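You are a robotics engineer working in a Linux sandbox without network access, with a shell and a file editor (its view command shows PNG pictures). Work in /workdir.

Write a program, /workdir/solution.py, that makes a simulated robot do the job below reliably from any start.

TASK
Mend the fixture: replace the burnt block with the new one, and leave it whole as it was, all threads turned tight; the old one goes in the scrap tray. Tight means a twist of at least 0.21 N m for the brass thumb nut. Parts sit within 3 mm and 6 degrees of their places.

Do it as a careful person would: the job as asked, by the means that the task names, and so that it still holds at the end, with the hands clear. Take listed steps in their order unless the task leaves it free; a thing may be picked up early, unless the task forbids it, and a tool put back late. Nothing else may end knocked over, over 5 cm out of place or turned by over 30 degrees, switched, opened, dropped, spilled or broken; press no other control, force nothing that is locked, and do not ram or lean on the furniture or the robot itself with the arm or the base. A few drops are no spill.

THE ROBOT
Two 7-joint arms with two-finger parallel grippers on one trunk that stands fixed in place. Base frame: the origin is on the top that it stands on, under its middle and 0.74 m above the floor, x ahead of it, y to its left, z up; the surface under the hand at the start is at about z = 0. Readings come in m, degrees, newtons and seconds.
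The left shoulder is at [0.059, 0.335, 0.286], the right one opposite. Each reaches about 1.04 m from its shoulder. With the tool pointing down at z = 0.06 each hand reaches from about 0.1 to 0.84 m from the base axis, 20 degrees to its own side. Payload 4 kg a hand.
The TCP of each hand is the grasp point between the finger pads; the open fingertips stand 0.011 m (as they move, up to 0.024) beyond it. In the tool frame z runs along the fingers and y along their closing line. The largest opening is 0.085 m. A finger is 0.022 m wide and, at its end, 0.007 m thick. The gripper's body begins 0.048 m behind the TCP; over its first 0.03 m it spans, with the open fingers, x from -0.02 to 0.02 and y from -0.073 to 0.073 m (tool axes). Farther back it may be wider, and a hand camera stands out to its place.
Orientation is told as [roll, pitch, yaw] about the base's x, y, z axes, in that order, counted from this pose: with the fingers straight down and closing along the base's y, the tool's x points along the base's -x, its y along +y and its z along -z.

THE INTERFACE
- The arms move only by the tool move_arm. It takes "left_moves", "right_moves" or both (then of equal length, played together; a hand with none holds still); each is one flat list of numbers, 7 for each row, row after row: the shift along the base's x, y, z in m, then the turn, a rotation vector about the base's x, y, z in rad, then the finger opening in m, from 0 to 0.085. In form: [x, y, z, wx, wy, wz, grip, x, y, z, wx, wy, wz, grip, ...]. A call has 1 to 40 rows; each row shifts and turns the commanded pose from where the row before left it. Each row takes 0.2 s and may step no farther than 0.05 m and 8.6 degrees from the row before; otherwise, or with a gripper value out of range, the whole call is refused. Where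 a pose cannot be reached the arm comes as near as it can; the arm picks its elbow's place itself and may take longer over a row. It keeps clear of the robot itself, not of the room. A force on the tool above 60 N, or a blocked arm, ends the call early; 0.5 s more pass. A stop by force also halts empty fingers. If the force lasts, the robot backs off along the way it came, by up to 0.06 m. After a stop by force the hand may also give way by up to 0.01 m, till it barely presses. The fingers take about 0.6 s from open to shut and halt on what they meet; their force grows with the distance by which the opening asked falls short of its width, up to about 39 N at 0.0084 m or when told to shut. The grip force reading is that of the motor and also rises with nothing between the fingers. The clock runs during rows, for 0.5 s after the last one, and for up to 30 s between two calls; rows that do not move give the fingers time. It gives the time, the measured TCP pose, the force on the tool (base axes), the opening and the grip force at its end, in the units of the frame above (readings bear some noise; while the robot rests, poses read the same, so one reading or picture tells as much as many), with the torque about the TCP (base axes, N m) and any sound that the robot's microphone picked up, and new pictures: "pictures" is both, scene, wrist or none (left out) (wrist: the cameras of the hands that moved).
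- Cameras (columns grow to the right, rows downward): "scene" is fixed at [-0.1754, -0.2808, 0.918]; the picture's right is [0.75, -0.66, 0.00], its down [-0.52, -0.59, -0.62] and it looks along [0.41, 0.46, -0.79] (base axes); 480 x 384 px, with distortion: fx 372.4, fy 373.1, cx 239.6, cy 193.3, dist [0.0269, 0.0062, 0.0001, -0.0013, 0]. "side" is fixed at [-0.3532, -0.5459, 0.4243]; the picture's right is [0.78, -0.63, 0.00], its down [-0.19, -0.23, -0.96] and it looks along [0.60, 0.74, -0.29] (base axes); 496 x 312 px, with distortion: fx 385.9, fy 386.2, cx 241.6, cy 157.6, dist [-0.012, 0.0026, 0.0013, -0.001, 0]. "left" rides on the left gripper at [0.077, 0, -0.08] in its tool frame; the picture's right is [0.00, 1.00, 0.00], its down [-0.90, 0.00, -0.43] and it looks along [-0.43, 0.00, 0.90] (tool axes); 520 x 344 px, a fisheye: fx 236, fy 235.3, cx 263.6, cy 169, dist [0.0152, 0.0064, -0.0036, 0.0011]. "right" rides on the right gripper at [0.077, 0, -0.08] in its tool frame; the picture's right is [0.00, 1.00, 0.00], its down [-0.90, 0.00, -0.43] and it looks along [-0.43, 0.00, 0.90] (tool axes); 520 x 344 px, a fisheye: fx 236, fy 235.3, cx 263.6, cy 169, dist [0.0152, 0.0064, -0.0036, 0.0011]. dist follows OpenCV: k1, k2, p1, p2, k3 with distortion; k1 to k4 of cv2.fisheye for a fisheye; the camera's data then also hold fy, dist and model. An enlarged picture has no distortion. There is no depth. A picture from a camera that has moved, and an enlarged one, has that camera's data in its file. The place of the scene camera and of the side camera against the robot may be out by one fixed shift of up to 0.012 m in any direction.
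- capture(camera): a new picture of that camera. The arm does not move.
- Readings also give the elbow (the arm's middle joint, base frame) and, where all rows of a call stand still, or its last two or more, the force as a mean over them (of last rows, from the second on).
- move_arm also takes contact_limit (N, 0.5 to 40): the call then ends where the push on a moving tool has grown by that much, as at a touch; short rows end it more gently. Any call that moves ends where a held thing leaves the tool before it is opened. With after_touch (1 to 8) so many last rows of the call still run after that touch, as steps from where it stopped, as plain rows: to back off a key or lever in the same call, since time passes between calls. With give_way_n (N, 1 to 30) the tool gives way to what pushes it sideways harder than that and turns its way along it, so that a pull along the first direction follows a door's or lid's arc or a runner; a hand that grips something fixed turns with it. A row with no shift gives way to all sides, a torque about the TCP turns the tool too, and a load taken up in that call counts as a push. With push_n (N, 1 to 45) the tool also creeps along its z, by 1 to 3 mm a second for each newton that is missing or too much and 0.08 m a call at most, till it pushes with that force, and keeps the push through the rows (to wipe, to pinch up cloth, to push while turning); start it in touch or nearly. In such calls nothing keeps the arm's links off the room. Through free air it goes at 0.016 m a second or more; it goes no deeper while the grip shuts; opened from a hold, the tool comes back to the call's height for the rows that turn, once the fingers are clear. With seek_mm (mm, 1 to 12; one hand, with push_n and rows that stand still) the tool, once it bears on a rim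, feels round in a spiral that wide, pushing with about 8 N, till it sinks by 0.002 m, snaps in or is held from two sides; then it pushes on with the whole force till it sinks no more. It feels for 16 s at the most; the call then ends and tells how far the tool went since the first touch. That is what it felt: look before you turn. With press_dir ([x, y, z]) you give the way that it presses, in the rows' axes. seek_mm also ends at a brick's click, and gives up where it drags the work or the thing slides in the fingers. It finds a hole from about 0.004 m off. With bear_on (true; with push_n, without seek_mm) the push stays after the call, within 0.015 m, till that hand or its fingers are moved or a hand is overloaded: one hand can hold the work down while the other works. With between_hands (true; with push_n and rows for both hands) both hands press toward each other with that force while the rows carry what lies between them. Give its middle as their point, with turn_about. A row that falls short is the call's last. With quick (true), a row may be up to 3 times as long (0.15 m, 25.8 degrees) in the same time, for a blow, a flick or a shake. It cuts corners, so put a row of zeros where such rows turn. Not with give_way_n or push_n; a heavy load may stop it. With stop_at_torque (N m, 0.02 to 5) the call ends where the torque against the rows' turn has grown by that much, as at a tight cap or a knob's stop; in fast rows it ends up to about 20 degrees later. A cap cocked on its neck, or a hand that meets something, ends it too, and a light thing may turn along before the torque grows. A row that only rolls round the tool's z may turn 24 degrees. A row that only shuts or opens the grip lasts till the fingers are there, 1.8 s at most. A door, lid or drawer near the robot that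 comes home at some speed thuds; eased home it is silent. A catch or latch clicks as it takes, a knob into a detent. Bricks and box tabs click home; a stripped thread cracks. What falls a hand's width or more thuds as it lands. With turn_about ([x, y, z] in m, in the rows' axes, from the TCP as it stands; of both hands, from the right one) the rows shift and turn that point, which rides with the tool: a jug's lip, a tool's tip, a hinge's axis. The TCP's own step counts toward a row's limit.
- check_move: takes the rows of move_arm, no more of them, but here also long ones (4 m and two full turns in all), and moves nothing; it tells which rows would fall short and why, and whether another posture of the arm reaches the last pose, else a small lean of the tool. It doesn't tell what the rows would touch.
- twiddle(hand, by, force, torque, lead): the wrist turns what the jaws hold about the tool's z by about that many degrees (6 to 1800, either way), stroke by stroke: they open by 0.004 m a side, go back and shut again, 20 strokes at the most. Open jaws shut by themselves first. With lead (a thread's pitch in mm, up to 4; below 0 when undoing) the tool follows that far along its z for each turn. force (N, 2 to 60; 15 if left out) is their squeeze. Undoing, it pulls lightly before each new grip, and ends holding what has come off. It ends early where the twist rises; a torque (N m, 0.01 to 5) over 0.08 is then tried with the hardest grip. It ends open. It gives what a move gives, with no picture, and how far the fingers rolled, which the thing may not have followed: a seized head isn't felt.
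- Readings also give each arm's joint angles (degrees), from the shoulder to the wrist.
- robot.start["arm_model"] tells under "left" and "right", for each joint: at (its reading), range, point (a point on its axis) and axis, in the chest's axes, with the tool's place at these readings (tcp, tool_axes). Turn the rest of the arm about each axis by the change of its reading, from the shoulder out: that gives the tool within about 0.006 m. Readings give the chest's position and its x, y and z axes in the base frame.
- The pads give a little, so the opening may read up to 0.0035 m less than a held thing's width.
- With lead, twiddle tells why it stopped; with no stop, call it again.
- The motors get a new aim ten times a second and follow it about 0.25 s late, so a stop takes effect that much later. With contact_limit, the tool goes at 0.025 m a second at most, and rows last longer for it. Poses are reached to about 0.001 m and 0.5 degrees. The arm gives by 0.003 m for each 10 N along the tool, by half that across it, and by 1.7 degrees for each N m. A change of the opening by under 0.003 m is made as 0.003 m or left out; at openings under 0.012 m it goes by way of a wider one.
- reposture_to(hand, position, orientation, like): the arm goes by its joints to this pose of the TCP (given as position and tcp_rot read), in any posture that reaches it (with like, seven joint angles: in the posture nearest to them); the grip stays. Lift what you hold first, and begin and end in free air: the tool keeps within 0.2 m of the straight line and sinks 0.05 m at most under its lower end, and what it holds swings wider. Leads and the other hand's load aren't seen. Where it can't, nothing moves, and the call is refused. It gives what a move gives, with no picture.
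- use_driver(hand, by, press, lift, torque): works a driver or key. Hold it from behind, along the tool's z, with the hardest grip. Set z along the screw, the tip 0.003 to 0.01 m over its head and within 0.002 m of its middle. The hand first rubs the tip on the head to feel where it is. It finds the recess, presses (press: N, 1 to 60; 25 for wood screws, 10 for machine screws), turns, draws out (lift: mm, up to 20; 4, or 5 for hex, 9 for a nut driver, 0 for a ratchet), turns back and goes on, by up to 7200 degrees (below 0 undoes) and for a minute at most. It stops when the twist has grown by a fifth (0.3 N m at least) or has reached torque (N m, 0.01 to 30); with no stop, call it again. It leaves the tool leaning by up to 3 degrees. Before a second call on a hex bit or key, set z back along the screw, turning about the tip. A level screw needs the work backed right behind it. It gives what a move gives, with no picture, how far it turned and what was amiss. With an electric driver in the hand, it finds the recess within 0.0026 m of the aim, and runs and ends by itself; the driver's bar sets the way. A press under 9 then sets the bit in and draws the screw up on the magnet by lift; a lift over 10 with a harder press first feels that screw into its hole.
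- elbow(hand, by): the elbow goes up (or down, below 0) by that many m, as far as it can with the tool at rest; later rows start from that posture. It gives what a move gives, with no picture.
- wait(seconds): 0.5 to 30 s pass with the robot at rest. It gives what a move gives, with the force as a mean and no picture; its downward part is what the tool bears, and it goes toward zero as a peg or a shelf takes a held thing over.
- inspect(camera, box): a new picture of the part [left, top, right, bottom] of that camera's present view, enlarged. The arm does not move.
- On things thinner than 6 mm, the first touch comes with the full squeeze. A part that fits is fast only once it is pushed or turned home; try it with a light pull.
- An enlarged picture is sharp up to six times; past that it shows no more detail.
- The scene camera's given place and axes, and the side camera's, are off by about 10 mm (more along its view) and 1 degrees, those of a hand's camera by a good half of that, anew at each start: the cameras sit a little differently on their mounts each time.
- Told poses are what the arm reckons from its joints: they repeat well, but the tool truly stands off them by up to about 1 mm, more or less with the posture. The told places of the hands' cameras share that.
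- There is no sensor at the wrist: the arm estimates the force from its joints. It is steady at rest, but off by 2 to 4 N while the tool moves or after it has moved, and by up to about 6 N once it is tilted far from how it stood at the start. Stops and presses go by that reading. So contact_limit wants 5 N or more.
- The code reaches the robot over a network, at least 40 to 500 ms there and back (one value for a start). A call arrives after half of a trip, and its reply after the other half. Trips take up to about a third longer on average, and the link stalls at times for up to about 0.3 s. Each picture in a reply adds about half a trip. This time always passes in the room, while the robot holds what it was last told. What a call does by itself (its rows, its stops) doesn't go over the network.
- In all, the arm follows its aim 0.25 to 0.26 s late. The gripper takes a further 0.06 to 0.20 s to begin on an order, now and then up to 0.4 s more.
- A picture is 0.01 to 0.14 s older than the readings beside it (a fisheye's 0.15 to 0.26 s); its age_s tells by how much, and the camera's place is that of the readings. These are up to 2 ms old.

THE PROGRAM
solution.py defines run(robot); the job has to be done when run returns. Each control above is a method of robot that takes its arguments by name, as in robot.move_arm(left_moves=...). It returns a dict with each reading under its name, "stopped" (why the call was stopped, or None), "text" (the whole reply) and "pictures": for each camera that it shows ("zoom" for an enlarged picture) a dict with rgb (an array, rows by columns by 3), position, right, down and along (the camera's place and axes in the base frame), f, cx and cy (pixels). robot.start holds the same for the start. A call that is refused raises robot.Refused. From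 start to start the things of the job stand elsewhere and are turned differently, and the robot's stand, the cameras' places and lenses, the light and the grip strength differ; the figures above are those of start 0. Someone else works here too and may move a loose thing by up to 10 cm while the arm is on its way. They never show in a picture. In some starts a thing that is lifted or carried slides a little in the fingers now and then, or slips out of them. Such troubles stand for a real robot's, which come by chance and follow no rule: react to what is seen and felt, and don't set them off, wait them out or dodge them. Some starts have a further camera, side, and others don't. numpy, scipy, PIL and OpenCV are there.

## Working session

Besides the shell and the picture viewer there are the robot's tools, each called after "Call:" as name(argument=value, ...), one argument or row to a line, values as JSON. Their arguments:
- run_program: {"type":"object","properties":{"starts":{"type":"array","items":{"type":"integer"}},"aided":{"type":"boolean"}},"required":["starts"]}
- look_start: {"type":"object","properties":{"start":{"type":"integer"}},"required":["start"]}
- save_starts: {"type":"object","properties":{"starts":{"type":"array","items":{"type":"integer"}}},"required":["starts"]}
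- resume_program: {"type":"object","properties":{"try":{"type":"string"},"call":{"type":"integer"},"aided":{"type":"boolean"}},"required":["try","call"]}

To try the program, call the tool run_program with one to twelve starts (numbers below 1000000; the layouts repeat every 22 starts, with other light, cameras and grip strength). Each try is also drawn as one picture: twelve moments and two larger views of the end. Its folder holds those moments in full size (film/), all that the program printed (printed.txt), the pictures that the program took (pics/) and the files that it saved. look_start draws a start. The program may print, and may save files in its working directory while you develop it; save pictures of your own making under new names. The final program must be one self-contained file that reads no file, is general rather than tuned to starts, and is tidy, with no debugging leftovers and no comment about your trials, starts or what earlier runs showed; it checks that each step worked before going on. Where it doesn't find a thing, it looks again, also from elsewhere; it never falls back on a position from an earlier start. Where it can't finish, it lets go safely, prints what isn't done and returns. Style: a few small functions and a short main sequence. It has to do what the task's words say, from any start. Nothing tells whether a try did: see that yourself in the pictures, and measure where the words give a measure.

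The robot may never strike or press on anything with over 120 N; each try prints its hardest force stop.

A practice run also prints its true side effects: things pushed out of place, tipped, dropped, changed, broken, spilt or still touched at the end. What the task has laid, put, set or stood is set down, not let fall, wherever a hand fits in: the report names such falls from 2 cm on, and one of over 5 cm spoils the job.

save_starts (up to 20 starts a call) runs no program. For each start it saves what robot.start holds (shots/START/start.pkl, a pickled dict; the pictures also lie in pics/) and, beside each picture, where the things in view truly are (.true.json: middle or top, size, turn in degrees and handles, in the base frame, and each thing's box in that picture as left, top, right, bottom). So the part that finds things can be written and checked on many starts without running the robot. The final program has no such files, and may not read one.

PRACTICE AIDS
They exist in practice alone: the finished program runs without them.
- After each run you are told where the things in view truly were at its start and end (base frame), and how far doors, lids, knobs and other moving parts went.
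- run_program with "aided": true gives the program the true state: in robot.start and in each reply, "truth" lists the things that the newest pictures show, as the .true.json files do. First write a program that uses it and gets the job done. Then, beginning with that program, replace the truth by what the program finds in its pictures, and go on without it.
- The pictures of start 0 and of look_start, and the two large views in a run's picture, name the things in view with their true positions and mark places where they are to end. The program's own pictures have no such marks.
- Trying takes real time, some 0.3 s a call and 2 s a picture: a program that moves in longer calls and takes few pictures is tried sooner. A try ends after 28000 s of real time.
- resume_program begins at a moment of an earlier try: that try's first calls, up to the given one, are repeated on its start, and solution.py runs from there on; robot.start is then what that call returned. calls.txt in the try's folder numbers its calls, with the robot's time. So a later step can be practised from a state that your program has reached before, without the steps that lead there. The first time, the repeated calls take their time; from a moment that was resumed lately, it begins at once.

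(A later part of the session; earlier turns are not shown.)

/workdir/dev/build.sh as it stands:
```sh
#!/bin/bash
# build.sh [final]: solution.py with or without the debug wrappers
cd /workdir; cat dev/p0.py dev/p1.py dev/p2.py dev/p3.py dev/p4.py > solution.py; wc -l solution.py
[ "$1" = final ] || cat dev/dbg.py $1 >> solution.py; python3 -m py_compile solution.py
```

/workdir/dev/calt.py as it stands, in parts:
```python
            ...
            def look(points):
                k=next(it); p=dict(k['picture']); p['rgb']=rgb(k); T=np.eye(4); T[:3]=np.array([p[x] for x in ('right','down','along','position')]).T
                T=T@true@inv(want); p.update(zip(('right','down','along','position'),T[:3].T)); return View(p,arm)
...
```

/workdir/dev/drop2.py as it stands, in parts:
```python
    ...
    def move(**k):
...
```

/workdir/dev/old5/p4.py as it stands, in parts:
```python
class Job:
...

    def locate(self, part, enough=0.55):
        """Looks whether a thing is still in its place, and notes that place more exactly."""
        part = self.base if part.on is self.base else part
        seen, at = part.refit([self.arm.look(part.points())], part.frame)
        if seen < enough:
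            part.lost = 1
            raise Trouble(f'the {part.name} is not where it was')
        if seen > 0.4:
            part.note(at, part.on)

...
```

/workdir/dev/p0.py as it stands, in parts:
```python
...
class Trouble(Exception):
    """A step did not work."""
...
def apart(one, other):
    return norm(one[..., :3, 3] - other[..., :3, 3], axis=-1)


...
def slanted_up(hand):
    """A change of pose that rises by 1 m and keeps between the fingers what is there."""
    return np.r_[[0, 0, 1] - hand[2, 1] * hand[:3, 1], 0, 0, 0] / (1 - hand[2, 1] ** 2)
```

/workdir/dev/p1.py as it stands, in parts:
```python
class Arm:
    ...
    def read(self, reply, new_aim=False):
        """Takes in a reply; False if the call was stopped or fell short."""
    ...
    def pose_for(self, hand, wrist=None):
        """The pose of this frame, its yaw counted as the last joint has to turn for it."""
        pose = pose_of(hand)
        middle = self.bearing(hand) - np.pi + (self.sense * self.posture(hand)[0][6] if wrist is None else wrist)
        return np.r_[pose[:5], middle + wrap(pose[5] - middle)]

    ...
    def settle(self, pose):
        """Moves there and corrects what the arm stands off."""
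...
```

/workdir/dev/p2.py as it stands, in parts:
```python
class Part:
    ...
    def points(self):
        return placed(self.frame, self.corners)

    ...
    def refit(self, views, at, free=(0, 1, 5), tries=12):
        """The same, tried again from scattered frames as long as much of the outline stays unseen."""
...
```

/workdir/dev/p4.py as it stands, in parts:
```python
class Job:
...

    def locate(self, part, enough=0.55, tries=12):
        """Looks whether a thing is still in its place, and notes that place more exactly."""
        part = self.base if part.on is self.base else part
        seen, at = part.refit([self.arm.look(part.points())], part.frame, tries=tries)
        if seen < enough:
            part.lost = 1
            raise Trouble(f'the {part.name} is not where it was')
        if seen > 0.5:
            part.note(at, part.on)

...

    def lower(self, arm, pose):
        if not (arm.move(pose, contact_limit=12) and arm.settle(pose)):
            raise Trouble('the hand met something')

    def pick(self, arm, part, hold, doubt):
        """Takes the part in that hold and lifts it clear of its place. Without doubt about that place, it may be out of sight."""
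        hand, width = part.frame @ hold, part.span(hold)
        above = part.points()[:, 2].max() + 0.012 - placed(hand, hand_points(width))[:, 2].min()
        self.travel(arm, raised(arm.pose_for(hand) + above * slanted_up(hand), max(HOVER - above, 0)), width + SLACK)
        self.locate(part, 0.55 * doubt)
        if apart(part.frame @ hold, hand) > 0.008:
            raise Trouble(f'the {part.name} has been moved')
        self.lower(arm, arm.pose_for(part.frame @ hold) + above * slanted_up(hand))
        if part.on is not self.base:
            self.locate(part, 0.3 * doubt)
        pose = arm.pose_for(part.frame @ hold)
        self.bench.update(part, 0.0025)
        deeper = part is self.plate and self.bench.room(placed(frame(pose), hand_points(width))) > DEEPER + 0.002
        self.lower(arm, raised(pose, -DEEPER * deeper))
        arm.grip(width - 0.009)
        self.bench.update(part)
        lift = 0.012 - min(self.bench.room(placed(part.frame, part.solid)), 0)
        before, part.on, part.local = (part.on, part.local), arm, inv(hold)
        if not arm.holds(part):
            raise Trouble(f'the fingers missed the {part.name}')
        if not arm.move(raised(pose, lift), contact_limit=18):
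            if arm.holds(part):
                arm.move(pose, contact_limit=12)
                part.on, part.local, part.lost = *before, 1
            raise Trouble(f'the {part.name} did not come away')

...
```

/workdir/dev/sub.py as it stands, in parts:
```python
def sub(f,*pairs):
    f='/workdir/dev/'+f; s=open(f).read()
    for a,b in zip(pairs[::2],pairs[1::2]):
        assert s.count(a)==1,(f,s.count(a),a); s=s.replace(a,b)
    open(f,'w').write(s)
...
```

```bash
cd /workdir; for d in runs/037_*; do echo $d; grep -E "^OUT|^TROUBLE|REFUSED|^FOUND" $d/log.txt | cut -c1-220; done
```

```text
runs/037_start11
TROUBLE the new block has been moved | new block [159 103  15] lean 0 e [ 0.4 -0.1  0. ] yaw -0.0 tilt 0
TROUBLE the press bar does not rest where it was put | press bar [  30 -182   13] lean 0 e [ 1.  -0.5  0. ] yaw 0.0 tilt 180
FOUND press bar [  31 -182   -3] lean 0 e [ 0.1 -0.7 16. ] yaw 0.4 tilt 180
OUT ok flip 270 ['the  does not rest where it '] END press bar [  30 -131   13] lean 0 e [-1.  -0.4  0. ] yaw 0.5 tilt 0
FOUND press bar [  30 -131   13] lean 0 e [-0.8 -0.2 -0. ] yaw 0.5 tilt 0
OUT ok unflip 102 [] END press bar [  30 -148   13] lean 0 e [-0.5  0.4 -0. ] yaw 0.4 tilt 0
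OUT ok flip 93 [] END nest plate [ 208 -304    6] lean 0 e [-0.6  0.3  0. ] yaw 0.4 tilt 180
FOUND nest plate [ 207 -304   10] lean 0 e [ 0.2  0.2 -4.3] yaw 0.3 tilt 180
OUT ok unflip 122 [] END nest plate [ 206 -305    6] lean 0 e [-0.1  0.2  0. ] yaw 0.2 tilt 0
runs/037_start14
OUT ok flip 104 [] END press bar [313 308  13] lean 0 e [-2.8 -0.1  0. ] yaw -0.3 tilt 180
FOUND press bar [310 308  -3] lean 0 e [-0.2  0.3 16. ] yaw -0.2 tilt 180
TROUBLE the press bar does not rest where it was put | press bar [310 308  13] lean 0 e [-1.   1.5  0. ] yaw 0.0 tilt 0
FOUND press bar [310 308  13] lean 0 e [-0.8  0.6 -0. ] yaw 0.1 tilt 0
OUT ok unflip 215 ['the  does not rest where it '] END press bar [310 325  13] lean 0 e [-0.4  0.4 -0. ] yaw -0.1 tilt 0
OUT ok flip 113 [] END nest plate [137 -25   6] lean 0 e [-0.8 -0.7  0. ] yaw 0.0 tilt 180
FOUND nest plate [136 -26  11] lean 0 e [-0.2 -0.3 -5. ] yaw -0.0 tilt 180
OUT ok unflip 138 [] END nest plate [136 -25   6] lean 0 e [ 0.6 -0.5  0. ] yaw -0.4 tilt 0
runs/037_start18
TROUBLE the arm was stopped on its way | new block [ 11 211  15] lean 0 e [0.8 0.7 0. ] yaw 0.5 tilt 0
TROUBLE the arm was stopped on its way | thumb nut [301 734  95] lean 0 e [  1.5  34.3 -85.3] tilt 15
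FOUND thumb nut [304 769   8] lean 0 e [-0.1  0.   0. ] tilt 0
OUT ok flip 98 [] END press bar [222 -43  13] lean 0 e [ 0.9  0.9 19. ] yaw -0.1 tilt 180
FOUND press bar [224 -43  -3] lean 0 e [-0.7  0.6 35. ] yaw -0.1 tilt 180
OUT ok unflip 140 [] END press bar [222 -43  13] lean 0 e [-1.4  0.4 -0. ] yaw -0.1 tilt 0
TROUBLE the nest plate does not rest where it was put | nest plate [310 -78   6] lean 0 e [-1.   0.5  0. ] yaw 0.0 tilt 180
FOUND nest plate [310 -78  10] lean 1 e [-1.2  1.  -4.3] yaw -0.3 tilt 180
OUT ok flip 270 ['the  does not rest where it '] END nest plate [311 -96   6] lean 0 e [-1.6  0.8  0. ] yaw 0.2 tilt 0
FOUND nest plate [310 -96   6] lean 0 e [-1.3  0.7  0. ] yaw 0.3 tilt 0
OUT ok unflip 81 [] END nest plate [311 -79   6] lean 0 e [-1.   0.6  0. ] yaw 0.1 tilt 0
runs/037_start2
TROUBLE the new block has been moved | new block [292 425  15] lean 0 e [0.8 0.5 0. ] yaw 0.4 tilt 0
OUT ok flip 98 [] END press bar [256 -24  13] lean 0 e [ 2.2  0.5 -0. ] yaw 0.1 tilt 180
FOUND press bar [258 -24  -3] lean 0 e [ 0.3  0.4 16. ] yaw 0.2 tilt 180
TROUBLE the fingers missed the press bar | press bar [258 -24  -2] lean 0 e [84.4 12.1 15.3] yaw 0.3 tilt 180
FOUND press bar [342 -12  -3] lean 0 e [ 0.2 -0.  16. ] yaw -0.2 tilt 180
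OUT ok unflip 201 ['the fingers missed the '] END press bar [241  -7  13] lean 0 e [ 0.5 -0.4  0. ] yaw -0.0 tilt 0
TROUBLE the nest plate does not rest where it was put | nest plate [292 640   6] lean 0 e [-0.5  1.   0. ] yaw 0.0 tilt 180
FOUND nest plate [291 640  11] lean 0 e [ 0.5  0.6 -4.6] yaw -0.3 tilt 180
OUT ok flip 271 ['the  does not rest where it '] END nest plate [310 605   6] lean 0 e [0.6 0.5 0. ] yaw -0.0 tilt 0
FOUND nest plate [311 604   6] lean 0 e [0.3 0.5 0. ] yaw -0.0 tilt 0
OUT ok unflip 77 [] END nest plate [291 639   6] lean 0 e [0.6 1.6 0. ] yaw 0.1 tilt 0
runs/037_start205
TROUBLE the new block has been moved | new block [  -6 -158   15] lean 0 e [0.4 0.4 0. ] yaw 0.0 tilt 0
OUT ok flip 94 [] END press bar [311 222  13] lean 0 e [-1.8  0.4 -0. ] yaw -0.2 tilt 180
FOUND press bar [308 221  -3] lean 0 e [ 0.5  1.  16. ] yaw -0.1 tilt 180
OUT ok unflip 155 [] END press bar [310 220  13] lean 0 e [ 0.3  0.1 -0. ] yaw 0.0 tilt 0
TROUBLE the nest plate does not rest where it was put | nest plate [118 -78   6] lean 0 e [ 0.5 -0.5  0. ] yaw 0.0 tilt 180
FOUND nest plate [118 -78  11] lean 0 e [ 0.4  0.4 -4.5] yaw 0.1 tilt 180
OUT ok flip 332 ['the  does not rest where it '] END nest plate [117 -77   6] lean 0 e [0.7 0.4 0. ] yaw 0.1 tilt 0
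FOUND nest plate [118 -78   6] lean 0 e [0.5 0.7 0. ] yaw 0.1 tilt 0
OUT ok unflip 123 [] END nest plate [310 342   6] lean 0 e [-0.1 -0.3  0. ] yaw -0.1 tilt 0
runs/037_start215
OUT ok flip 121 [] END press bar [309  29  13] lean 0 e [ 2.2  0.3 17. ] yaw -0.2 tilt 179
FOUND press bar [310  29  -3] lean 0 e [ 1.   0.1 33. ] yaw -0.1 tilt 179
OUT ok unflip 174 [] END press bar [311  29  13] lean 0 e [0.3 0.2 0. ] yaw 0.1 tilt 0
TROUBLE the nest plate does not rest where it was put | nest plate [ 83 168   6] lean 0 e [0.5 2.5 0. ] yaw 0.0 tilt 180
TROUBLE the arm was stopped on its way | nest plate [ 83 168   6] lean 0 e [0.5 2.5 0. ] yaw 0.0 tilt 180
FOUND nest plate [ 82 170  11] lean 1 e [ 0.8 -0.2 -4.9] yaw 0.0 tilt 180
OUT ok flip 362 ['the  does not rest where it ', 'the arm was stopped on its w'] END nest plate [ 309 -358    6] lean 0 e [ 0.6 -0.3  0. ] yaw -0.1 tilt 0
FOUND nest plate [ 309 -358    6] lean 0 e [ 0.6 -0.4  0. ] yaw -0.1 tilt 0
TROUBLE the hand met something | nest plate [ 246 -405    6] lean 0 e [1.5 0.7 0. ] yaw 0.1 tilt 0
OUT ok unflip 129 ['the hand met something'] END nest plate [ 223 -375    6] lean 0 e [1.  0.2 0. ] yaw 0.2 tilt 0
runs/037_start3
TROUBLE the new block is not where it was | new block [ 68 137  15] lean 0 e [-61.4 -26.7  -0. ] yaw 0.5 tilt 0
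FOUND new block [  8 110  15] lean 0 e [-0.8 -0.1  0. ] yaw -0.1 tilt 0
OUT ok flip 98 [] END press bar [240 -25  13] lean 0 e [ 1.3 -0.8 -0. ] yaw 0.1 tilt 180
FOUND press bar [242 -26  -3] lean 0 e [-0.7 -0.1 16. ] yaw 0.2 tilt 180
OUT ok unflip 133 [] END press bar [241 -25  13] lean 0 e [-0.8  0.   0. ] yaw -0.1 tilt 0
TROUBLE the nest plate does not rest where it was put | nest plate [ 13 710   6] lean 0 e [-0.5  2.  -0. ] yaw 0.0 tilt 180
FOUND nest plate [ 13 711  11] lean 0 e [-1.2  0.5 -4.6] yaw 0.3 tilt 180
OUT ok flip 281 ['the  does not rest where it '] END nest plate [ 14 711   6] lean 0 e [-1.   0.7  0. ] yaw 0.0 tilt 0
FOUND nest plate [ 14 711   6] lean 0 e [-1.2  0.6  0. ] yaw 0.0 tilt 0
OUT ok unflip 81 [] END nest plate [ 13 728   6] lean 0 e [-0.1 -0.1  0. ] yaw 0.2 tilt 0
runs/037_start6
OUT ok flip 115 [] END press bar [223 256  13] lean 0 e [ 1.3 -1.3 -0. ] yaw -0.3 tilt 180
FOUND press bar [222 254  -3] lean 0 e [ 1.6  0.9 16. ] yaw -0.3 tilt 180
OUT ok unflip 156 [] END press bar [223 254  13] lean 0 e [ 1.4  0.4 -0. ] yaw -0.1 tilt 0
OUT ok flip 112 [] END nest plate [ 29 166   6] lean 0 e [1.7 1.8 0. ] yaw -0.1 tilt 180
FOUND nest plate [ 30 167  10] lean 1 e [ 1.5  1.1 -4.2] yaw -0.1 tilt 180
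OUT ok unflip 162 [] END nest plate [ 30 167   6] lean 0 e [1.2 0.4 0. ] yaw 0.0 tilt 0
```

```bash
cd /workdir; for spec in "2:the fingers missed the press" "215:the arm was stopped" "215:the hand met" "18:the arm was stopped on its way | new" "14:press bar does not rest"; do s=${spec%%:*}; p=${spec#*:}; echo "--- $s $p"; grep -n -B12 -A3 -m1 "$p" runs/037_start$s/log.txt | cut -c1-330; done
```

```text
--- 2 the fingers missed the press
291-FOUND press bar [258 -24  -3] lean 0 e [ 0.3  0.4 16. ] yaw 0.2 tilt 180
292-plan 991 left from [ 0.26 -0.02  0.02  0.    0.   -2.36] to [ 0.26 -0.03  0.04  0.    0.   -2.36]
293-   l 249 622.2 [257.2 -23.7 135.7] [   0.2   -0.3 -135.4] F [ 1.5 -1.1  2. ] T -0.07 o 50.2 0.1 q [  62   25    2  109   -2   45 -104] 
294-refit locate 1 press bar [258 -24  -3] lean 0 e [ 0.3  0.1 16. ] yaw 0.2 tilt 180 by [0.  0.3 0. ] seen 1.0
295-   l 251 627.3 [258.2 -24.7  45.5] [   0.2   -0.3 -135.4] F [0.7 0.3 2.8] T 0.08 o 50.2 0.1 q [  62   36    2  114   -3   30 -103] 
296-   l 252 629.0 [257.4 -23.7  45.3] [   0.2   -0.3 -135.4] F [ 0.8 -0.3  2.6] T -0.27 o 50.2 0.0 q [  62   36    2  114   -3   30 -103] 
297-   l 253 630.0 [257.4 -24.   45.4] [   0.3    0.2 -134.9] F [1.3 0.  2.3] T 0.04 o 50.2 0.0 q [  63   36    2  114   -2   30 -104] 
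298-   l 254 631.0 [257.3 -24.   45.4] [   0.    -0.1 -135.3] F [1.5 0.5 2.5] T 0.09 o 50.2 0.0 q [  62   36    2  114   -2   30 -103] 
299-refit locate 1 press bar [251 -28  -3] lean 0 e [91.4 15.9 16. ] yaw -8.7 tilt 180 by [-7.1 -3.8  0. ] seen 0.02
300-   l 256 632.8 [257.6 -24.   25. ] [   0.    -0.1 -135.3] F [ 2.  -0.8  2.2] T -0.05 o 50.2 0.1 q [  62   39    2  114   -3   27 -103] 
301-   l 257 633.8 [257.6 -24.   25.1] [   0.    -0.1 -135.3] F [ 2.1 -0.7  2.3] T -0.04 o 50.2 0.2 q [  62   39    2  114   -3   27 -103] 
302-   l 258 635.0 [257.6 -24.1  25.1] [   0.    -0.1 -135.3] F [ 1.5 -1.   1.6] T 0.1 o 27.4 0.0 q [  62   39    2  114   -3   27 -103] 
303:TROUBLE the fingers missed the press bar | press bar [258 -24  -2] lean 0 e [84.4 12.1 15.3] yaw 0.3 tilt 180
304-   l 259 636.0 [257.6 -24.1  25.1] [   0.    -0.1 -135.3] F [ 1.6 -0.9  1.6] T 0.09 o 41.0 0.0 q [  62   39    2  114   -3   27 -103] 
305-   l 260 637.2 [257.5 -23.9  95. ] [   0.    -0.1 -135.3] F [ 1.5 -0.2  1.1] T -0.2 o 41.0 0.1 q [  62   30    1  112   -1   38 -104] 
306-== bring press bar 637.2
--- 215 the arm was stopped
515-== bring nest plate 1106.0
516-== find nest plate 1106.0
517-   r 461 1109.0 [ 83.3 167.7 195.3] [   0.1   -0.2 -142. ] F [ 0.4 -0.4 -0.1] T -0.11 o 85.3 0.1 q [ 85  32  -4  85   2  64 -51] 
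518-   r 462 1111.0 [ 82.7 167.4 197.8] [   0.2   -0.2 -179.5] F [-0.8  0.4 -1.1] T -0.23 o 85.3 0.0 q [ 90  31   5  85  -3  64 -84] 
519-   r 463 1112.7 [ 82.5 167.7 198.1] [   0.2   -0.2 -179.4] F [ 0.2  0.  -1.1] T -0.16 o 85.3 0.1 q [ 81  32  -9  85   5  64 -91] 
520-   r 464 1114.9 [ 82.1 167.5 199.5] [ -0.3   0.  142.9] F [ 0.9 -1.1 -0.6] T -0.08 o 85.3 0.0 q [  88   31    0   86    0   64 -124] 
521-   r 465 1116.4 [ 82.3 167.6 200.4] [ -0.3   0.  143. ] F [ 0.4 -0.7 -1.8] T -0.06 o 85.3 0.1 q [  82   31   -8   85    5   64 -128] 
522-   r 467 1119.9 [ 82.7 167.3 199.3] [   0.2    0.  -171.4] F [ 0.4  0.  -0.4] T -0.32 o 85.3 0.1 q [ 76  33 -19  84  11  65 -88] 
523-   r 468 1122.1 [ 83.2 167.5 199.1] [   0.3    0.1 -125. ] F [ 0.1  0.4 -0.4] T -0.04 o 85.3 0.1 q [ 69  34 -30  84  18  66 -47] 
524-   r 470 1125.7 [ 82.7 167.2 199.5] [   0.4    0.1 -102.1] F [ 0.4  0.2 -1. ] T -0.17 o 85.3 0.1 q [ 66  36 -36  84  22  67 -28] 
525-   r 471 1128.1 [ 82.3 167.7 200.6] [   0.     0.  -102.2] F [-0.9 -0.4  0.1] T -0.22 o 85.3 0.0 q [ 83  31  -7  85   4  64 -13] 
526-   r 472 1129.3 [ 82.8 167.6 199.5] [  0.1   0.  -94.6] F [-0.1  0.1  0.2] T -0.17 o 85.3 0.1 q [82 31 -9 85  5 64 -6]  right hand out of reach, approached as far as the arm can: row 2 (row 2: the arm would meet the other arm; short by 0.0 m and 8.0 degrees)
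527:TROUBLE the arm was stopped on its way | nest plate [ 83 168   6] lean 0 e [0.5 2.5 0. ] yaw 0.0 tilt 180
528-   r 473 1130.4 [ 82.7 167.7 199.7] [  0.1   0.  -94.7] F [-0.1  0.1  0.2] T -0.15 o 85.3 0.0 q [82 31 -9 85  5 64 -6] 
529-   r 474 1131.6 [ 82.7 167.9 200.4] [  0.1   0.  -94.7] F [-0.3  0.1  0.5] T -0.23 o 85.3 0.1 q [82 31 -9 85  5 64 -6] 
530-== bring nest plate 1131.6
--- 215 the hand met
668-FOUND nest plate [ 309 -358    6] lean 0 e [ 0.6 -0.4  0. ] yaw -0.1 tilt 0
669-plan 2 right from [ 0.31 -0.36  0.02  0.    0.   -2.35] to [ 0.08  0.17  0.02  0.    0.   -1.83]
670-   r 597 1386.4 [ 310.5 -357.5  182.6] [ 0.  -0.2 85.9] F [ 1.1 -0.2  0.6] T 0.01 o 66.4 0.1 q [ -7   3   0 130   0  47 -87] 
671-   r 598 1388.6 [ 309.6 -357.6  159.7] [  0.    0.  131.3] F [ 0.4 -0.4 -0.6] T -0.04 o 66.4 0.1 q [ -9   6  -3 132   0  42 -43] 
672-   r 599 1390.9 [ 309.5 -357.5  137.7] [ -0.2   0.2 179.7] F [ 0.7 -0.6 -1. ] T -0.01 o 66.4 0.0 q [-18  10 -13 135   3  36   3] 
673-   r 600 1393.1 [ 309.3 -357.8  116.6] [  -0.2    0.  -134.7] F [ 0.  -0.3  0.1] T -0.11 o 66.4 0.0 q [-24  14 -21 136   9  31  42] 
674-   r 601 1395.1 [ 309.5 -357.7  116.2] [  -0.2    0.1 -134.7] F [ 0.7 -0.7 -0.6] T -0.07 o 66.4 0.0 q [ -7  13   0 137   0  31  52] 
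675-refit locate 1 nest plate [ 309 -358    6] lean 0 e [ 0.9 -0.3  0. ] yaw -0.1 tilt 0 by [-0.2 -0.1  0. ] seen 1.0
676-   r 603 1399.4 [ 309.3 -357.5   40.7] [   0.     0.  -135.1] F [ 0.8  0.6 -0.9] T -0.06 o 66.4 0.0 q [ -7  27   0 142   0  10  51] 
677-   r 604 1400.7 [ 309.4 -357.5   40.9] [   0.1    0.  -135.1] F [ 0.8  0.6 -1. ] T -0.07 o 66.4 0.1 q [ -7  27   0 142   0  10  51] 
678-refit locate 1 nest plate [ 246 -405    6] lean 0 e [1.5 0.7 0. ] yaw 0.1 tilt 0 by [-63.6 -47.    0. ] seen 0.77
679-   r 606 1409.1 [ 282.  -382.1   33.2] [ 1.1  0.1 47.6] F [-0.2 -0.5 -2. ] T -0.03 o 66.4 0.0 q [ -30   31  -20  145   54   12 -174]  right hand out of reach, approached as far as the arm can: row 23 (row 23: joint 4, 7 at its end (1 is at the shoulder); short by 0.004 m and 8.0 degrees)
680:TROUBLE the hand met something | nest plate [ 246 -405    6] lean 0 e [1.5 0.7 0. ] yaw 0.1 tilt 0
681-   r 607 1410.5 [ 281.8 -382.    33.1] [ 1.2  0.1 47.7] F [-0.2 -0.5 -2. ] T -0.04 o 80.4 0.0 q [ -30   31  -20  145   54   12 -174] 
682-   r 608 1412.1 [ 281.6 -381.9  102.9] [ 1.1  0.1 47.7] F [ 1.3 -1.  -1.3] T -0.01 o 80.4 0.1 q [ -53   20  -48  140   29   31 -151] 
683-   r 609 1414.2 [ 282.  -382.6  103.5] [ 1.2  0.  47.7] F [-0.4  0.1 -0.5] T 0.11 o 80.4 0.0 q [ -33   15  -22  140   10   28 -130] 
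--- 18 the arm was stopped on its way | new
43-   r 34 97.1 [  9.9 170.  207.9] [  0.   -0.3 -84.7] F [-1.  -1.7  0.6] T -0.2 o 85.1 0.1 q [90 32 -9 83  5 66 -4] 
44-   r 36 100.6 [ 11.7 170.8 206.7] [  0.1  -0.2 -46.8] F [-1.2 -0.7  0.2] T -0.27 o 85.1 0.0 q [ 84  33 -19  83  11  66  29] 
45-   r 37 103.0 [ 11.8 171.8 204.8] [ 0.3 -0.2 -3.5] F [-1.6 -0.7  2.4] T -0.09 o 85.1 0.1 q [ 78  34 -29  83  18  67  67] 
46-   r 38 105.4 [ 12.9 172.8 202.2] [ 0.1  0.  34.4] F [-1.5  0.   0.5] T -0.23 o 85.1 0.1 q [ 73  37 -39  83  24  69 100] 
47-   r 39 107.7 [ 12.6 172.7 202.5] [-0.1 -0.3 34.4] F [-2.  -0.5  0.3] T -0.31 o 85.1 0.1 q [ 91  32  -8  83   5  65 115] 
48-   r 41 111.2 [ 11.7 173.9 191.5] [0.2 0.4 9.6] F [-0.1 -2.5  0.8] T -0.15 o 85.1 0.0 q [93 32 -3 84  1 63 93] 
49-   r 42 113.7 [ 10.9 175.2 174.9] [  0.1   0.4 -27.7] F [ 0.8 -1.8  1.1] T -0.18 o 85.1 0.1 q [99 33  7 86 -5 61 61] 
50-   r 43 115.5 [ 11.3 175.9 175.7] [ -0.2   0.  -27.7] F [-1.8 -1.2  0.5] T -0.13 o 85.1 0.1 q [90 34 -9 85  6 62 52] 
51-   r 45 119.5 [ 97.9 117.3 175. ] [ -0.1   0.3 -75.6] F [-1.5 -0.8  1. ] T -0.15 o 85.1 0.0 q [86 27  2 98 -1 55 21] 
52-   r 46 121.1 [ 97.9 117.5 174.4] [  0.1  -0.2 -75.6] F [-0.6  0.6 -0.3] T -0.09 o 85.1 0.0 q [ 77  28 -11  97   6  56  14] 
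53-   r 47 123.5 [103.  123.7 174.2] [  -0.4    0.1 -113.9] F [-2.1 -1.3 -0.2] T -0.16 o 85.1 0.0 q [ 82  28  -2  96   1  56 -19] 
54-   r 48 125.5 [ 30.5 188.4 172.6] [  -0.1    0.1 -141.5] F [-1.6  0.6  1.1] T -0.26 o 85.1 0.1 q [ 96  35   4  83  -2  62 -53]  right hand out of reach, approached as far as the arm can: row 6 (row 6: the arm would meet the other arm; short by 0.005 m and 1.0 degrees)
55:TROUBLE the arm was stopped on its way | new block [ 11 211  15] lean 0 e [0.8 0.7 0. ] yaw 0.5 tilt 0
56-   r 49 126.5 [ 30.5 188.3 172.5] [  -0.2    0.  -141.5] F [-1.2  0.3  1.5] T -0.26 o 85.1 0.0 q [ 95  35   4  83  -3  62 -52] 
57-   r 50 127.7 [ 30.3 188.9 200.6] [  -0.2    0.1 -141.5] F [-0.2  1.   0.6] T -0.41 o 85.1 0.0 q [ 95  33   4  81  -2  66 -53] 
58-   r 51 129.4 [ 30.3 187.9 200.1] [  -0.1    0.1 -141.5] F [-2.   0.6  0. ] T -0.24 o 85.1 0.0 q [ 86  34 -13  80   8  66 -61] 
--- 14 press bar does not rest
301-   l 259 655.3 [310.3 307.4  88.9] [  0.    0.  -45.1] F [-0.1 -0.8  0.4] T 0.12 o 36.0 42.5 q [  11   17    8  139   -6   24 -133] 
302-fit put 1 press bar [310 307  65] lean 0 e [-1.3  1.6 -0.1] yaw 0.1 tilt 0 by [ 0.   0.  -6.4] seen 0.54
303-   l 261 658.1 [309.5 307.1  42.1] [ -0.1   0.  -45.2] F [-1.  -0.8  0.2] T -0.01 o 36.0 43.0 q [   8   27    4  142   -9   11 -130] 
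304-   l 262 659.1 [309.7 307.1  42.3] [  0.    0.  -45.2] F [-1.  -0.7  0. ] T -0.02 o 36.0 42.7 q [   8   27    4  142   -9   11 -130] 
305-   l 263 660.1 [309.6 307.1  42.2] [ -0.1   0.  -45.2] F [-1.2 -0.8  0.1] T -0.01 o 36.0 43.2 q [   8   27    4  142   -9   11 -130] 
306-   l 264 661.1 [310.4 307.8  42.7] [  0.    0.  -45.2] F [-1.  -1.  -0.2] T 0.0 o 36.0 42.7 q [   8   27    4  142   -9   11 -130] 
307-   l 265 662.6 [310.4 307.2  36.6] [  0.    0.3 -45.2] F [-1.2  0.6  1.4] T -0.04 o 36.0 43.1 q [   8   28    4  142  -10   10 -130] stopped in row 5 (left hand): CONTACT
308-   l 266 663.8 [310.6 307.3  36.6] [  0.    0.3 -45.1] F [-0.3  0.9  1.5] T -0.01 o 36.0 43.0 q [   8   28    4  142  -10   10 -130] stopped in row 3 (left hand): CONTACT
309-   l 267 665.0 [310.4 307.3  36.6] [  0.1   0.2 -45.2] F [-1.1 -0.3  0.9] T -0.05 o 36.0 42.8 q [   8   28    4  142  -10   10 -129] stopped in row 3 (left hand): CONTACT
310-   l 268 666.2 [310.3 307.4  36.6] [  0.2  -0.3 -45.2] F [-0.6  0.8  1.8] T -0.04 o 50.0 0.1 q [   7   28    3  143  -10    9 -129] 
311-   l 269 667.6 [309.8 307.2 126.7] [  0.2  -0.3 -45.2] F [-0.3  0.4 -0.6] T -0.02 o 50.5 0.1 q [  15   10   12  137   -4   33 -135] 
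312-refit put 1 press bar [310 309  13] lean 0 e [-1.1  0.3 -0. ] yaw 0.1 tilt 0 by [0.1 1.2 0. ] seen 0.96
313:TROUBLE the press bar does not rest where it was put | press bar [310 308  13] lean 0 e [-1.   1.5  0. ] yaw 0.0 tilt 0
314-   l 271 669.0 [310.  307.2 126.6] [  0.1  -0.3 -45.2] F [-0.5  0.4 -0.6] T -0.02 o 65.3 0.0 q [  15   10   12  137   -4   33 -135] 
315-   l 272 670.2 [310.3 307.1 197.1] [  0.2  -0.4 -45.1] F [ 0.2 -0.2 -0.8] T 0.12 o 65.3 0.0 q [  17    0   12  129    0   50 -139] 
316-== bring press bar 670.2
```

```bash
cd /workdir/dev; cat sub.py; cat drop.py; echo ------; cat drop2.py; echo ------; cat drop3.py
```

```text
def sub(f,*pairs):
    f='/workdir/dev/'+f; s=open(f).read()
    for a,b in zip(pairs[::2],pairs[1::2]):
        assert s.count(a)==1,(f,s.count(a),a); s=s.replace(a,b)
    open(f,'w').write(s)
def between(f,start,end,new):
    f='/workdir/dev/'+f; s=open(f).read(); a=s.index(start); b=s.index(end,a) if end else len(s)
    open(f,'w').write(s[:a]+new+s[b:])

# ---- forced drops (dev only) ----
CHANCE = {'thumb nut': 0.3, 'spacer': 0.3, 'nest plate': 0.75, 'press bar': 0.0, 'new block': 0.9, 'burnt block': 0.7}
_get = Spy.__getattr__
def _getattr(s, name):
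    call = _get(s, name)
    if name != 'move_arm': return call
    def move(**k):
        key = [n for n in k if n.endswith('_moves')][0]; rows = np.reshape(k[key], (-1, 7))
        if not STATE.get('armed') or STATE['tag'] not in ('put', 'pick') or STATE['part'].on not in STATE['job'].arms: return call(**k)
        if STATE['rng'].random() > (0.45 if len(rows) > 3 and 'contact_limit' not in k else 0.15): return call(**k)
        STATE['armed'] = 0; gap = rows[0, 6]; rows = np.vstack([rows, [[0] * 6 + [gap]] * 3])[:int(STATE['rng'].integers(1, len(rows) + 1)) + 3].copy(); rows[-3:, 6] = min(gap + 0.022, 0.085)
        if 'contact_limit' in k: rows[-3:, :6] = 0
        call(**{key: rows.ravel().tolist()}); reply = dict(call(**{key: [0.0] * 6 + [gap]})); reply['stopped'] = 'the held thing left the tool'
        log('FORCED', STATE['part'].name, np.round(reply[key[:-5] + 'position'], 3)); STATE['dropped'] = 1
        return reply
    return move
Spy.__getattr__ = _getattr
_insist = Job.insist
def insist(job, step, part, *where):
    if step.__name__ == 'tighten': return
    rng = STATE.setdefault('rng', np.random.default_rng(int(job.robot.start['pictures']['scene']['rgb'].sum()) + SEED))
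    STATE.update(armed=step.__name__ == 'bring' and rng.random() < CHANCE[part.name], dropped=0, first=None); n = len(STATE.setdefault('troubles', [])); t = STATE['t']
    try: _insist(job, step, part, *where); out = 'ok'
    except Trouble as e:
        out = 'FAIL'; job.let_go()
        if part.on in job.arms: part.note(part.frame)
    if STATE['dropped'] or len(STATE['troubles']) > n: log('OUT', out, part.name, 'back' if where else 'off', 'drop' * STATE['dropped'], round(STATE['t'] - t), '|', STATE['first'], '|', [x.replace(part.name, '')[:24] for x in STATE['troubles'][n + STATE['dropped']:]][:5], 'END', show(part)[len(part.name):])
    if out == 'FAIL': raise Trouble('stop')
Job.insist = insist
def _first(out, job, part):
    if not STATE.get('first'): STATE['first'] = show(part)[len(part.name):]
wrap_method(Job, 'find', after=_first)
SEED = 3
------

# ---- forced drops (dev only) ----
CHANCE = {'thumb nut': 1, 'spacer': 1, 'press bar': 0.0, 'new block': 0, 'fixture base': 0}
_get = Spy.__getattr__
def _getattr(s, name):
    call = _get(s, name)
    if name != 'move_arm': return call
    def move(**k):
        key = [n for n in k if n.endswith('_moves')][0]; rows = np.reshape(k[key], (-1, 7))
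        if not STATE.get('armed') or STATE['tag'] not in ('put', 'pick') or STATE['part'].on not in STATE['job'].arms: return call(**k)
        if STATE['rng'].random() > (0.45 if len(rows) > 3 and 'contact_limit' not in k else 0.15): return call(**k)
        STATE['armed'] = 0; gap = rows[0, 6]; rows = np.vstack([rows, [[0] * 6 + [gap]] * 3])[:int(STATE['rng'].integers(1, len(rows) + 1)) + 3].copy(); rows[-3:, 6] = min(gap + 0.022, 0.085)
        if 'contact_limit' in k: rows[-3:, :6] = 0
        call(**{key: rows.ravel().tolist()}); reply = dict(call(**{key: [0.0] * 6 + [gap]})); reply['stopped'] = 'the held thing left the tool'
        log('FORCED', STATE['part'].name, np.round(reply[key[:-5] + 'position'], 3)); STATE['dropped'] = 1
        return reply
    return move
Spy.__getattr__ = _getattr
_insist = Job.insist
def insist(job, step, part, *where):
    if step.__name__ == 'tighten': return
    rng = STATE.setdefault('rng', np.random.default_rng(int(job.robot.start['pictures']['scene']['rgb'].sum()) + SEED))
    STATE.update(armed=step.__name__ == 'bring' and rng.random() < CHANCE[part.name], dropped=0, first=None); n = len(STATE.setdefault('troubles', [])); t = STATE['t']
    try: _insist(job, step, part, *where); out = 'ok'
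    except Trouble as e:
        out = 'FAIL'; job.let_go()
        if part.on in job.arms: part.note(part.frame)
    if STATE['dropped'] or len(STATE['troubles']) > n: log('OUT', out, part.name, 'back' if where else 'off', 'drop' * STATE['dropped'], round(STATE['t'] - t), '|', STATE['first'], '|', [x.replace(part.name, '')[:24] for x in STATE['troubles'][n + STATE['dropped']:]][:5], 'END', show(part)[len(part.name):])
    if out == 'FAIL': raise Trouble('stop')
Job.insist = insist
def _first(out, job, part):
    if not STATE.get('first'): STATE['first'] = show(part)[len(part.name):]
wrap_method(Job, 'find', after=_first)
SEED = 4

def _run(robot):
    job = Job(robot); back = lambda part: job.insist(job.bring, part, part.seat @ part.turns, job.base); off = lambda part: job.insist(job.bring, part)
    try:
        job.survey(); job.insist(job.calibrate, job.base, job.main); job.keep_room()
        a, b = job.nuts
        off(a); back(a); off(a); off(b); off(job.bar); off(job.spacers[1]); back(job.spacers[1]); back(job.bar); back(b); back(a)
        job.retire()
    except (Trouble, robot.Refused) as trouble:
        job.let_go(); print('stop', trouble)
------

# ---- drops into the strip behind the fixture (dev only) ----
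_put = Job.put
def put(job, arm, part, goal, on):
    if not STATE.pop('armed', 0): return _put(job, arm, part, goal, on)
    b, rng = job.bench, STATE['rng']; b.update(part, 0.016); c = job.base.frame[:2, 3]
    ok = (b.heights == 0) & (b.places[..., 0] > c[0] + 0.03) & (abs(b.places[..., 1] - c[1]) < 0.11) & (b.places[..., 0] < 0.35) & (ndimage.distance_transform_edt(b.fixed == 0) * b.CELL < 0.07)
    if not ok.any(): return _put(job, arm, part, goal, on)
    xy = b.places[ok][rng.integers(ok.sum())]; job.shunned = []
    job.travel(arm, job.upright(arm, shift(*xy, 0.11), 0, 0.002)); arm.move(arm.aim, arm.aim)
    arm.grip(arm.gap + 0.024); arm.move(arm.aim, arm.aim, arm.aim); arm.grip(0.005); STATE['dropped'] = 1; log('FORCED', part.name, arm.pose[:3].round(3)); raise Trouble('forced')
Job.put = put
_insist = Job.insist
def insist(job, step, part, *where):
    STATE.setdefault('rng', np.random.default_rng(int(job.robot.start['pictures']['scene']['rgb'].sum())))
    STATE.update(armed=step.__name__ == 'bring', dropped=0, first=None, bold=0); n = len(STATE.setdefault('troubles', [])); t = STATE['t']
    try: _insist(job, step, part, *where); out = 'ok'
    except Trouble as e:
        out = 'FAIL'; job.let_go()
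        if part.on in job.arms: part.note(part.frame)
    if STATE['dropped'] or len(STATE['troubles']) > n: log('OUT', out, 'caution', job.caution, round(STATE['t'] - t), '|', STATE['first'], '|', [x.replace(part.name, '')[4:22] for x in STATE['troubles'][n + STATE['dropped']:]][:7], 'END', show(part)[len(part.name):])
    return out == 'ok'
Job.insist = insist
def _first(out, job, part):
    if not STATE.get('first'): STATE['first'] = show(part)[len(part.name):]
wrap_method(Job, 'find', after=_first)

def _run(robot):
    job = Job(robot); job.survey(); job.insist(job.calibrate, job.base, job.main); job.keep_room()
    for nut in job.nuts:
        while STATE['t'] < 1700 and job.insist(job.bring, nut): pass
    job.retire()
```

```bash
cd /workdir/dev; python3 - <<'E'
from sub import sub
sub('p4.py',
"""        self.locate(part, 0.55 * doubt)
        if apart(part.frame @ hold, hand) > 0.008:
            raise Trouble(f'the {part.name} has been moved')
        self.lower(arm, arm.pose_for(part.frame @ hold) + above * slanted_up(hand))
        if part.on is not self.base:
            self.locate(part, 0.3 * doubt)
""",
"""        for enough in [0.55] if part.on is self.base else [0.55, 0.3]:
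            self.locate(part, enough * doubt)
            if apart(part.frame @ hold, hand) > 0.008:
                raise Trouble(f'the {part.name} has been moved')
            self.lower(arm, arm.pose_for(part.frame @ hold) + above * slanted_up(hand))
""",
"""    def lower(self, arm, pose):
        if not (arm.move(pose, contact_limit=12) and arm.settle(pose)):
            raise Trouble('the hand met something')
""",
"""    def lower(self, arm, pose):
        \"\"\"Brings the hand down to the pose, unless that takes a wide turn or it meets something.\"\"\"
        if abs(pose - arm.aim)[3:].max() > 0.5 or not (arm.move(pose, contact_limit=12) and arm.settle(pose)):
            raise Trouble('the hand cannot get down')
""",
"def locate(self, part, enough=0.55, tries=12):", "def locate(self, part, enough=0.55):",
"part.refit([self.arm.look(part.points())], part.frame, tries=tries)", "part.refit([self.arm.look(part.points())], part.frame)")
E
grep -n "locate(" p4.py; 
python3 - <<'E'
s=open('/workdir/dev/drop2.py').read()
s=s.replace("CHANCE = {'thumb nut': 1, 'spacer': 1, 'press bar': 0.0, 'new block': 0, 'fixture base': 0}","CHANCE = {'thumb nut': 0, 'spacer': 0, 'press bar': 1, 'nest plate': 1, 'new block': 0, 'fixture base': 0}")
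s=s.replace("off(a); back(a); off(a); off(b); off(job.bar); off(job.spacers[1]); back(job.spacers[1]); back(job.bar); back(b); back(a)","off(a); off(b); off(job.bar); [*map(off, job.spacers)]; off(job.plate); back(job.plate); [*map(back, job.spacers)]; back(job.bar)")
s=s.replace("(0.45 if len(rows) > 3 and 'contact_limit' not in k else 0.15)","(0.45 if len(rows) > 3 and 'contact_limit' not in k else 0.05)")
open('/workdir/dev/drop4.py','w').write(s)
E
cd /workdir; dev/build.sh dev/drop4.py; grep -h DROP runs/03[0-6]_*/printed.txt
```

```text
75:    def locate(self, part, enough=0.55):
297:            self.locate(part, enough * doubt)
332:            self.locate(on, 0.35)
351:            self.locate(on, 0.35)
470:        self.locate(nut)
516:        self.locate(nut)
1069 solution.py
DROP thumb nut undo [ 0.183  -0.0184  0.1789]
DROP new block put [ 0.0019 -0.1682  0.0993]
DROP thumb nut put [0.2707 0.2804 0.118 ]
DROP new block put [ 0.1186 -0.1277  0.1022]
DROP thumb nut pick [0.1557 0.0444 0.0511]
DROP thumb nut put [0.2128 0.0183 0.1938]
DROP nest plate pick [ 0.2145 -0.0077  0.0826]
DROP nest plate pick [0.1159 0.0462 0.0508]
DROP nest plate pick [0.1324 0.0764 0.0332]
DROP thumb nut put [ 0.2584 -0.0101  0.0795]
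DROP thumb nut put [ 0.2848 -0.2269  0.0774]
DROP thumb nut put [ 0.3111 -0.3615  0.03  ]
DROP thumb nut put [0.0921 0.5422 0.1816]
DROP thumb nut pick [0.2946 0.1847 0.0392]
DROP thumb nut put [0.2105 0.2244 0.0438]
DROP thumb nut pick [0.2592 0.0281 0.0563]
DROP thumb nut put [ 0.3096 -0.487   0.2179]
DROP thumb nut bring [0.2832 0.2876 0.0636]
DROP thumb nut bring [0.2756 0.2898 0.04  ]
DROP thumb nut bring [0.2965 0.2557 0.1151]
DROP thumb nut bring [0.2826 0.288  0.1077]
DROP nest plate put [0.2831 0.1481 0.1006]
DROP nest plate put [0.2702 0.2178 0.1166]
DROP nest plate put [0.122 0.148 0.166]
DROP thumb nut put [0.212  0.1325 0.1892]
DROP press bar put [ 0.2855 -0.1636  0.1125]
```

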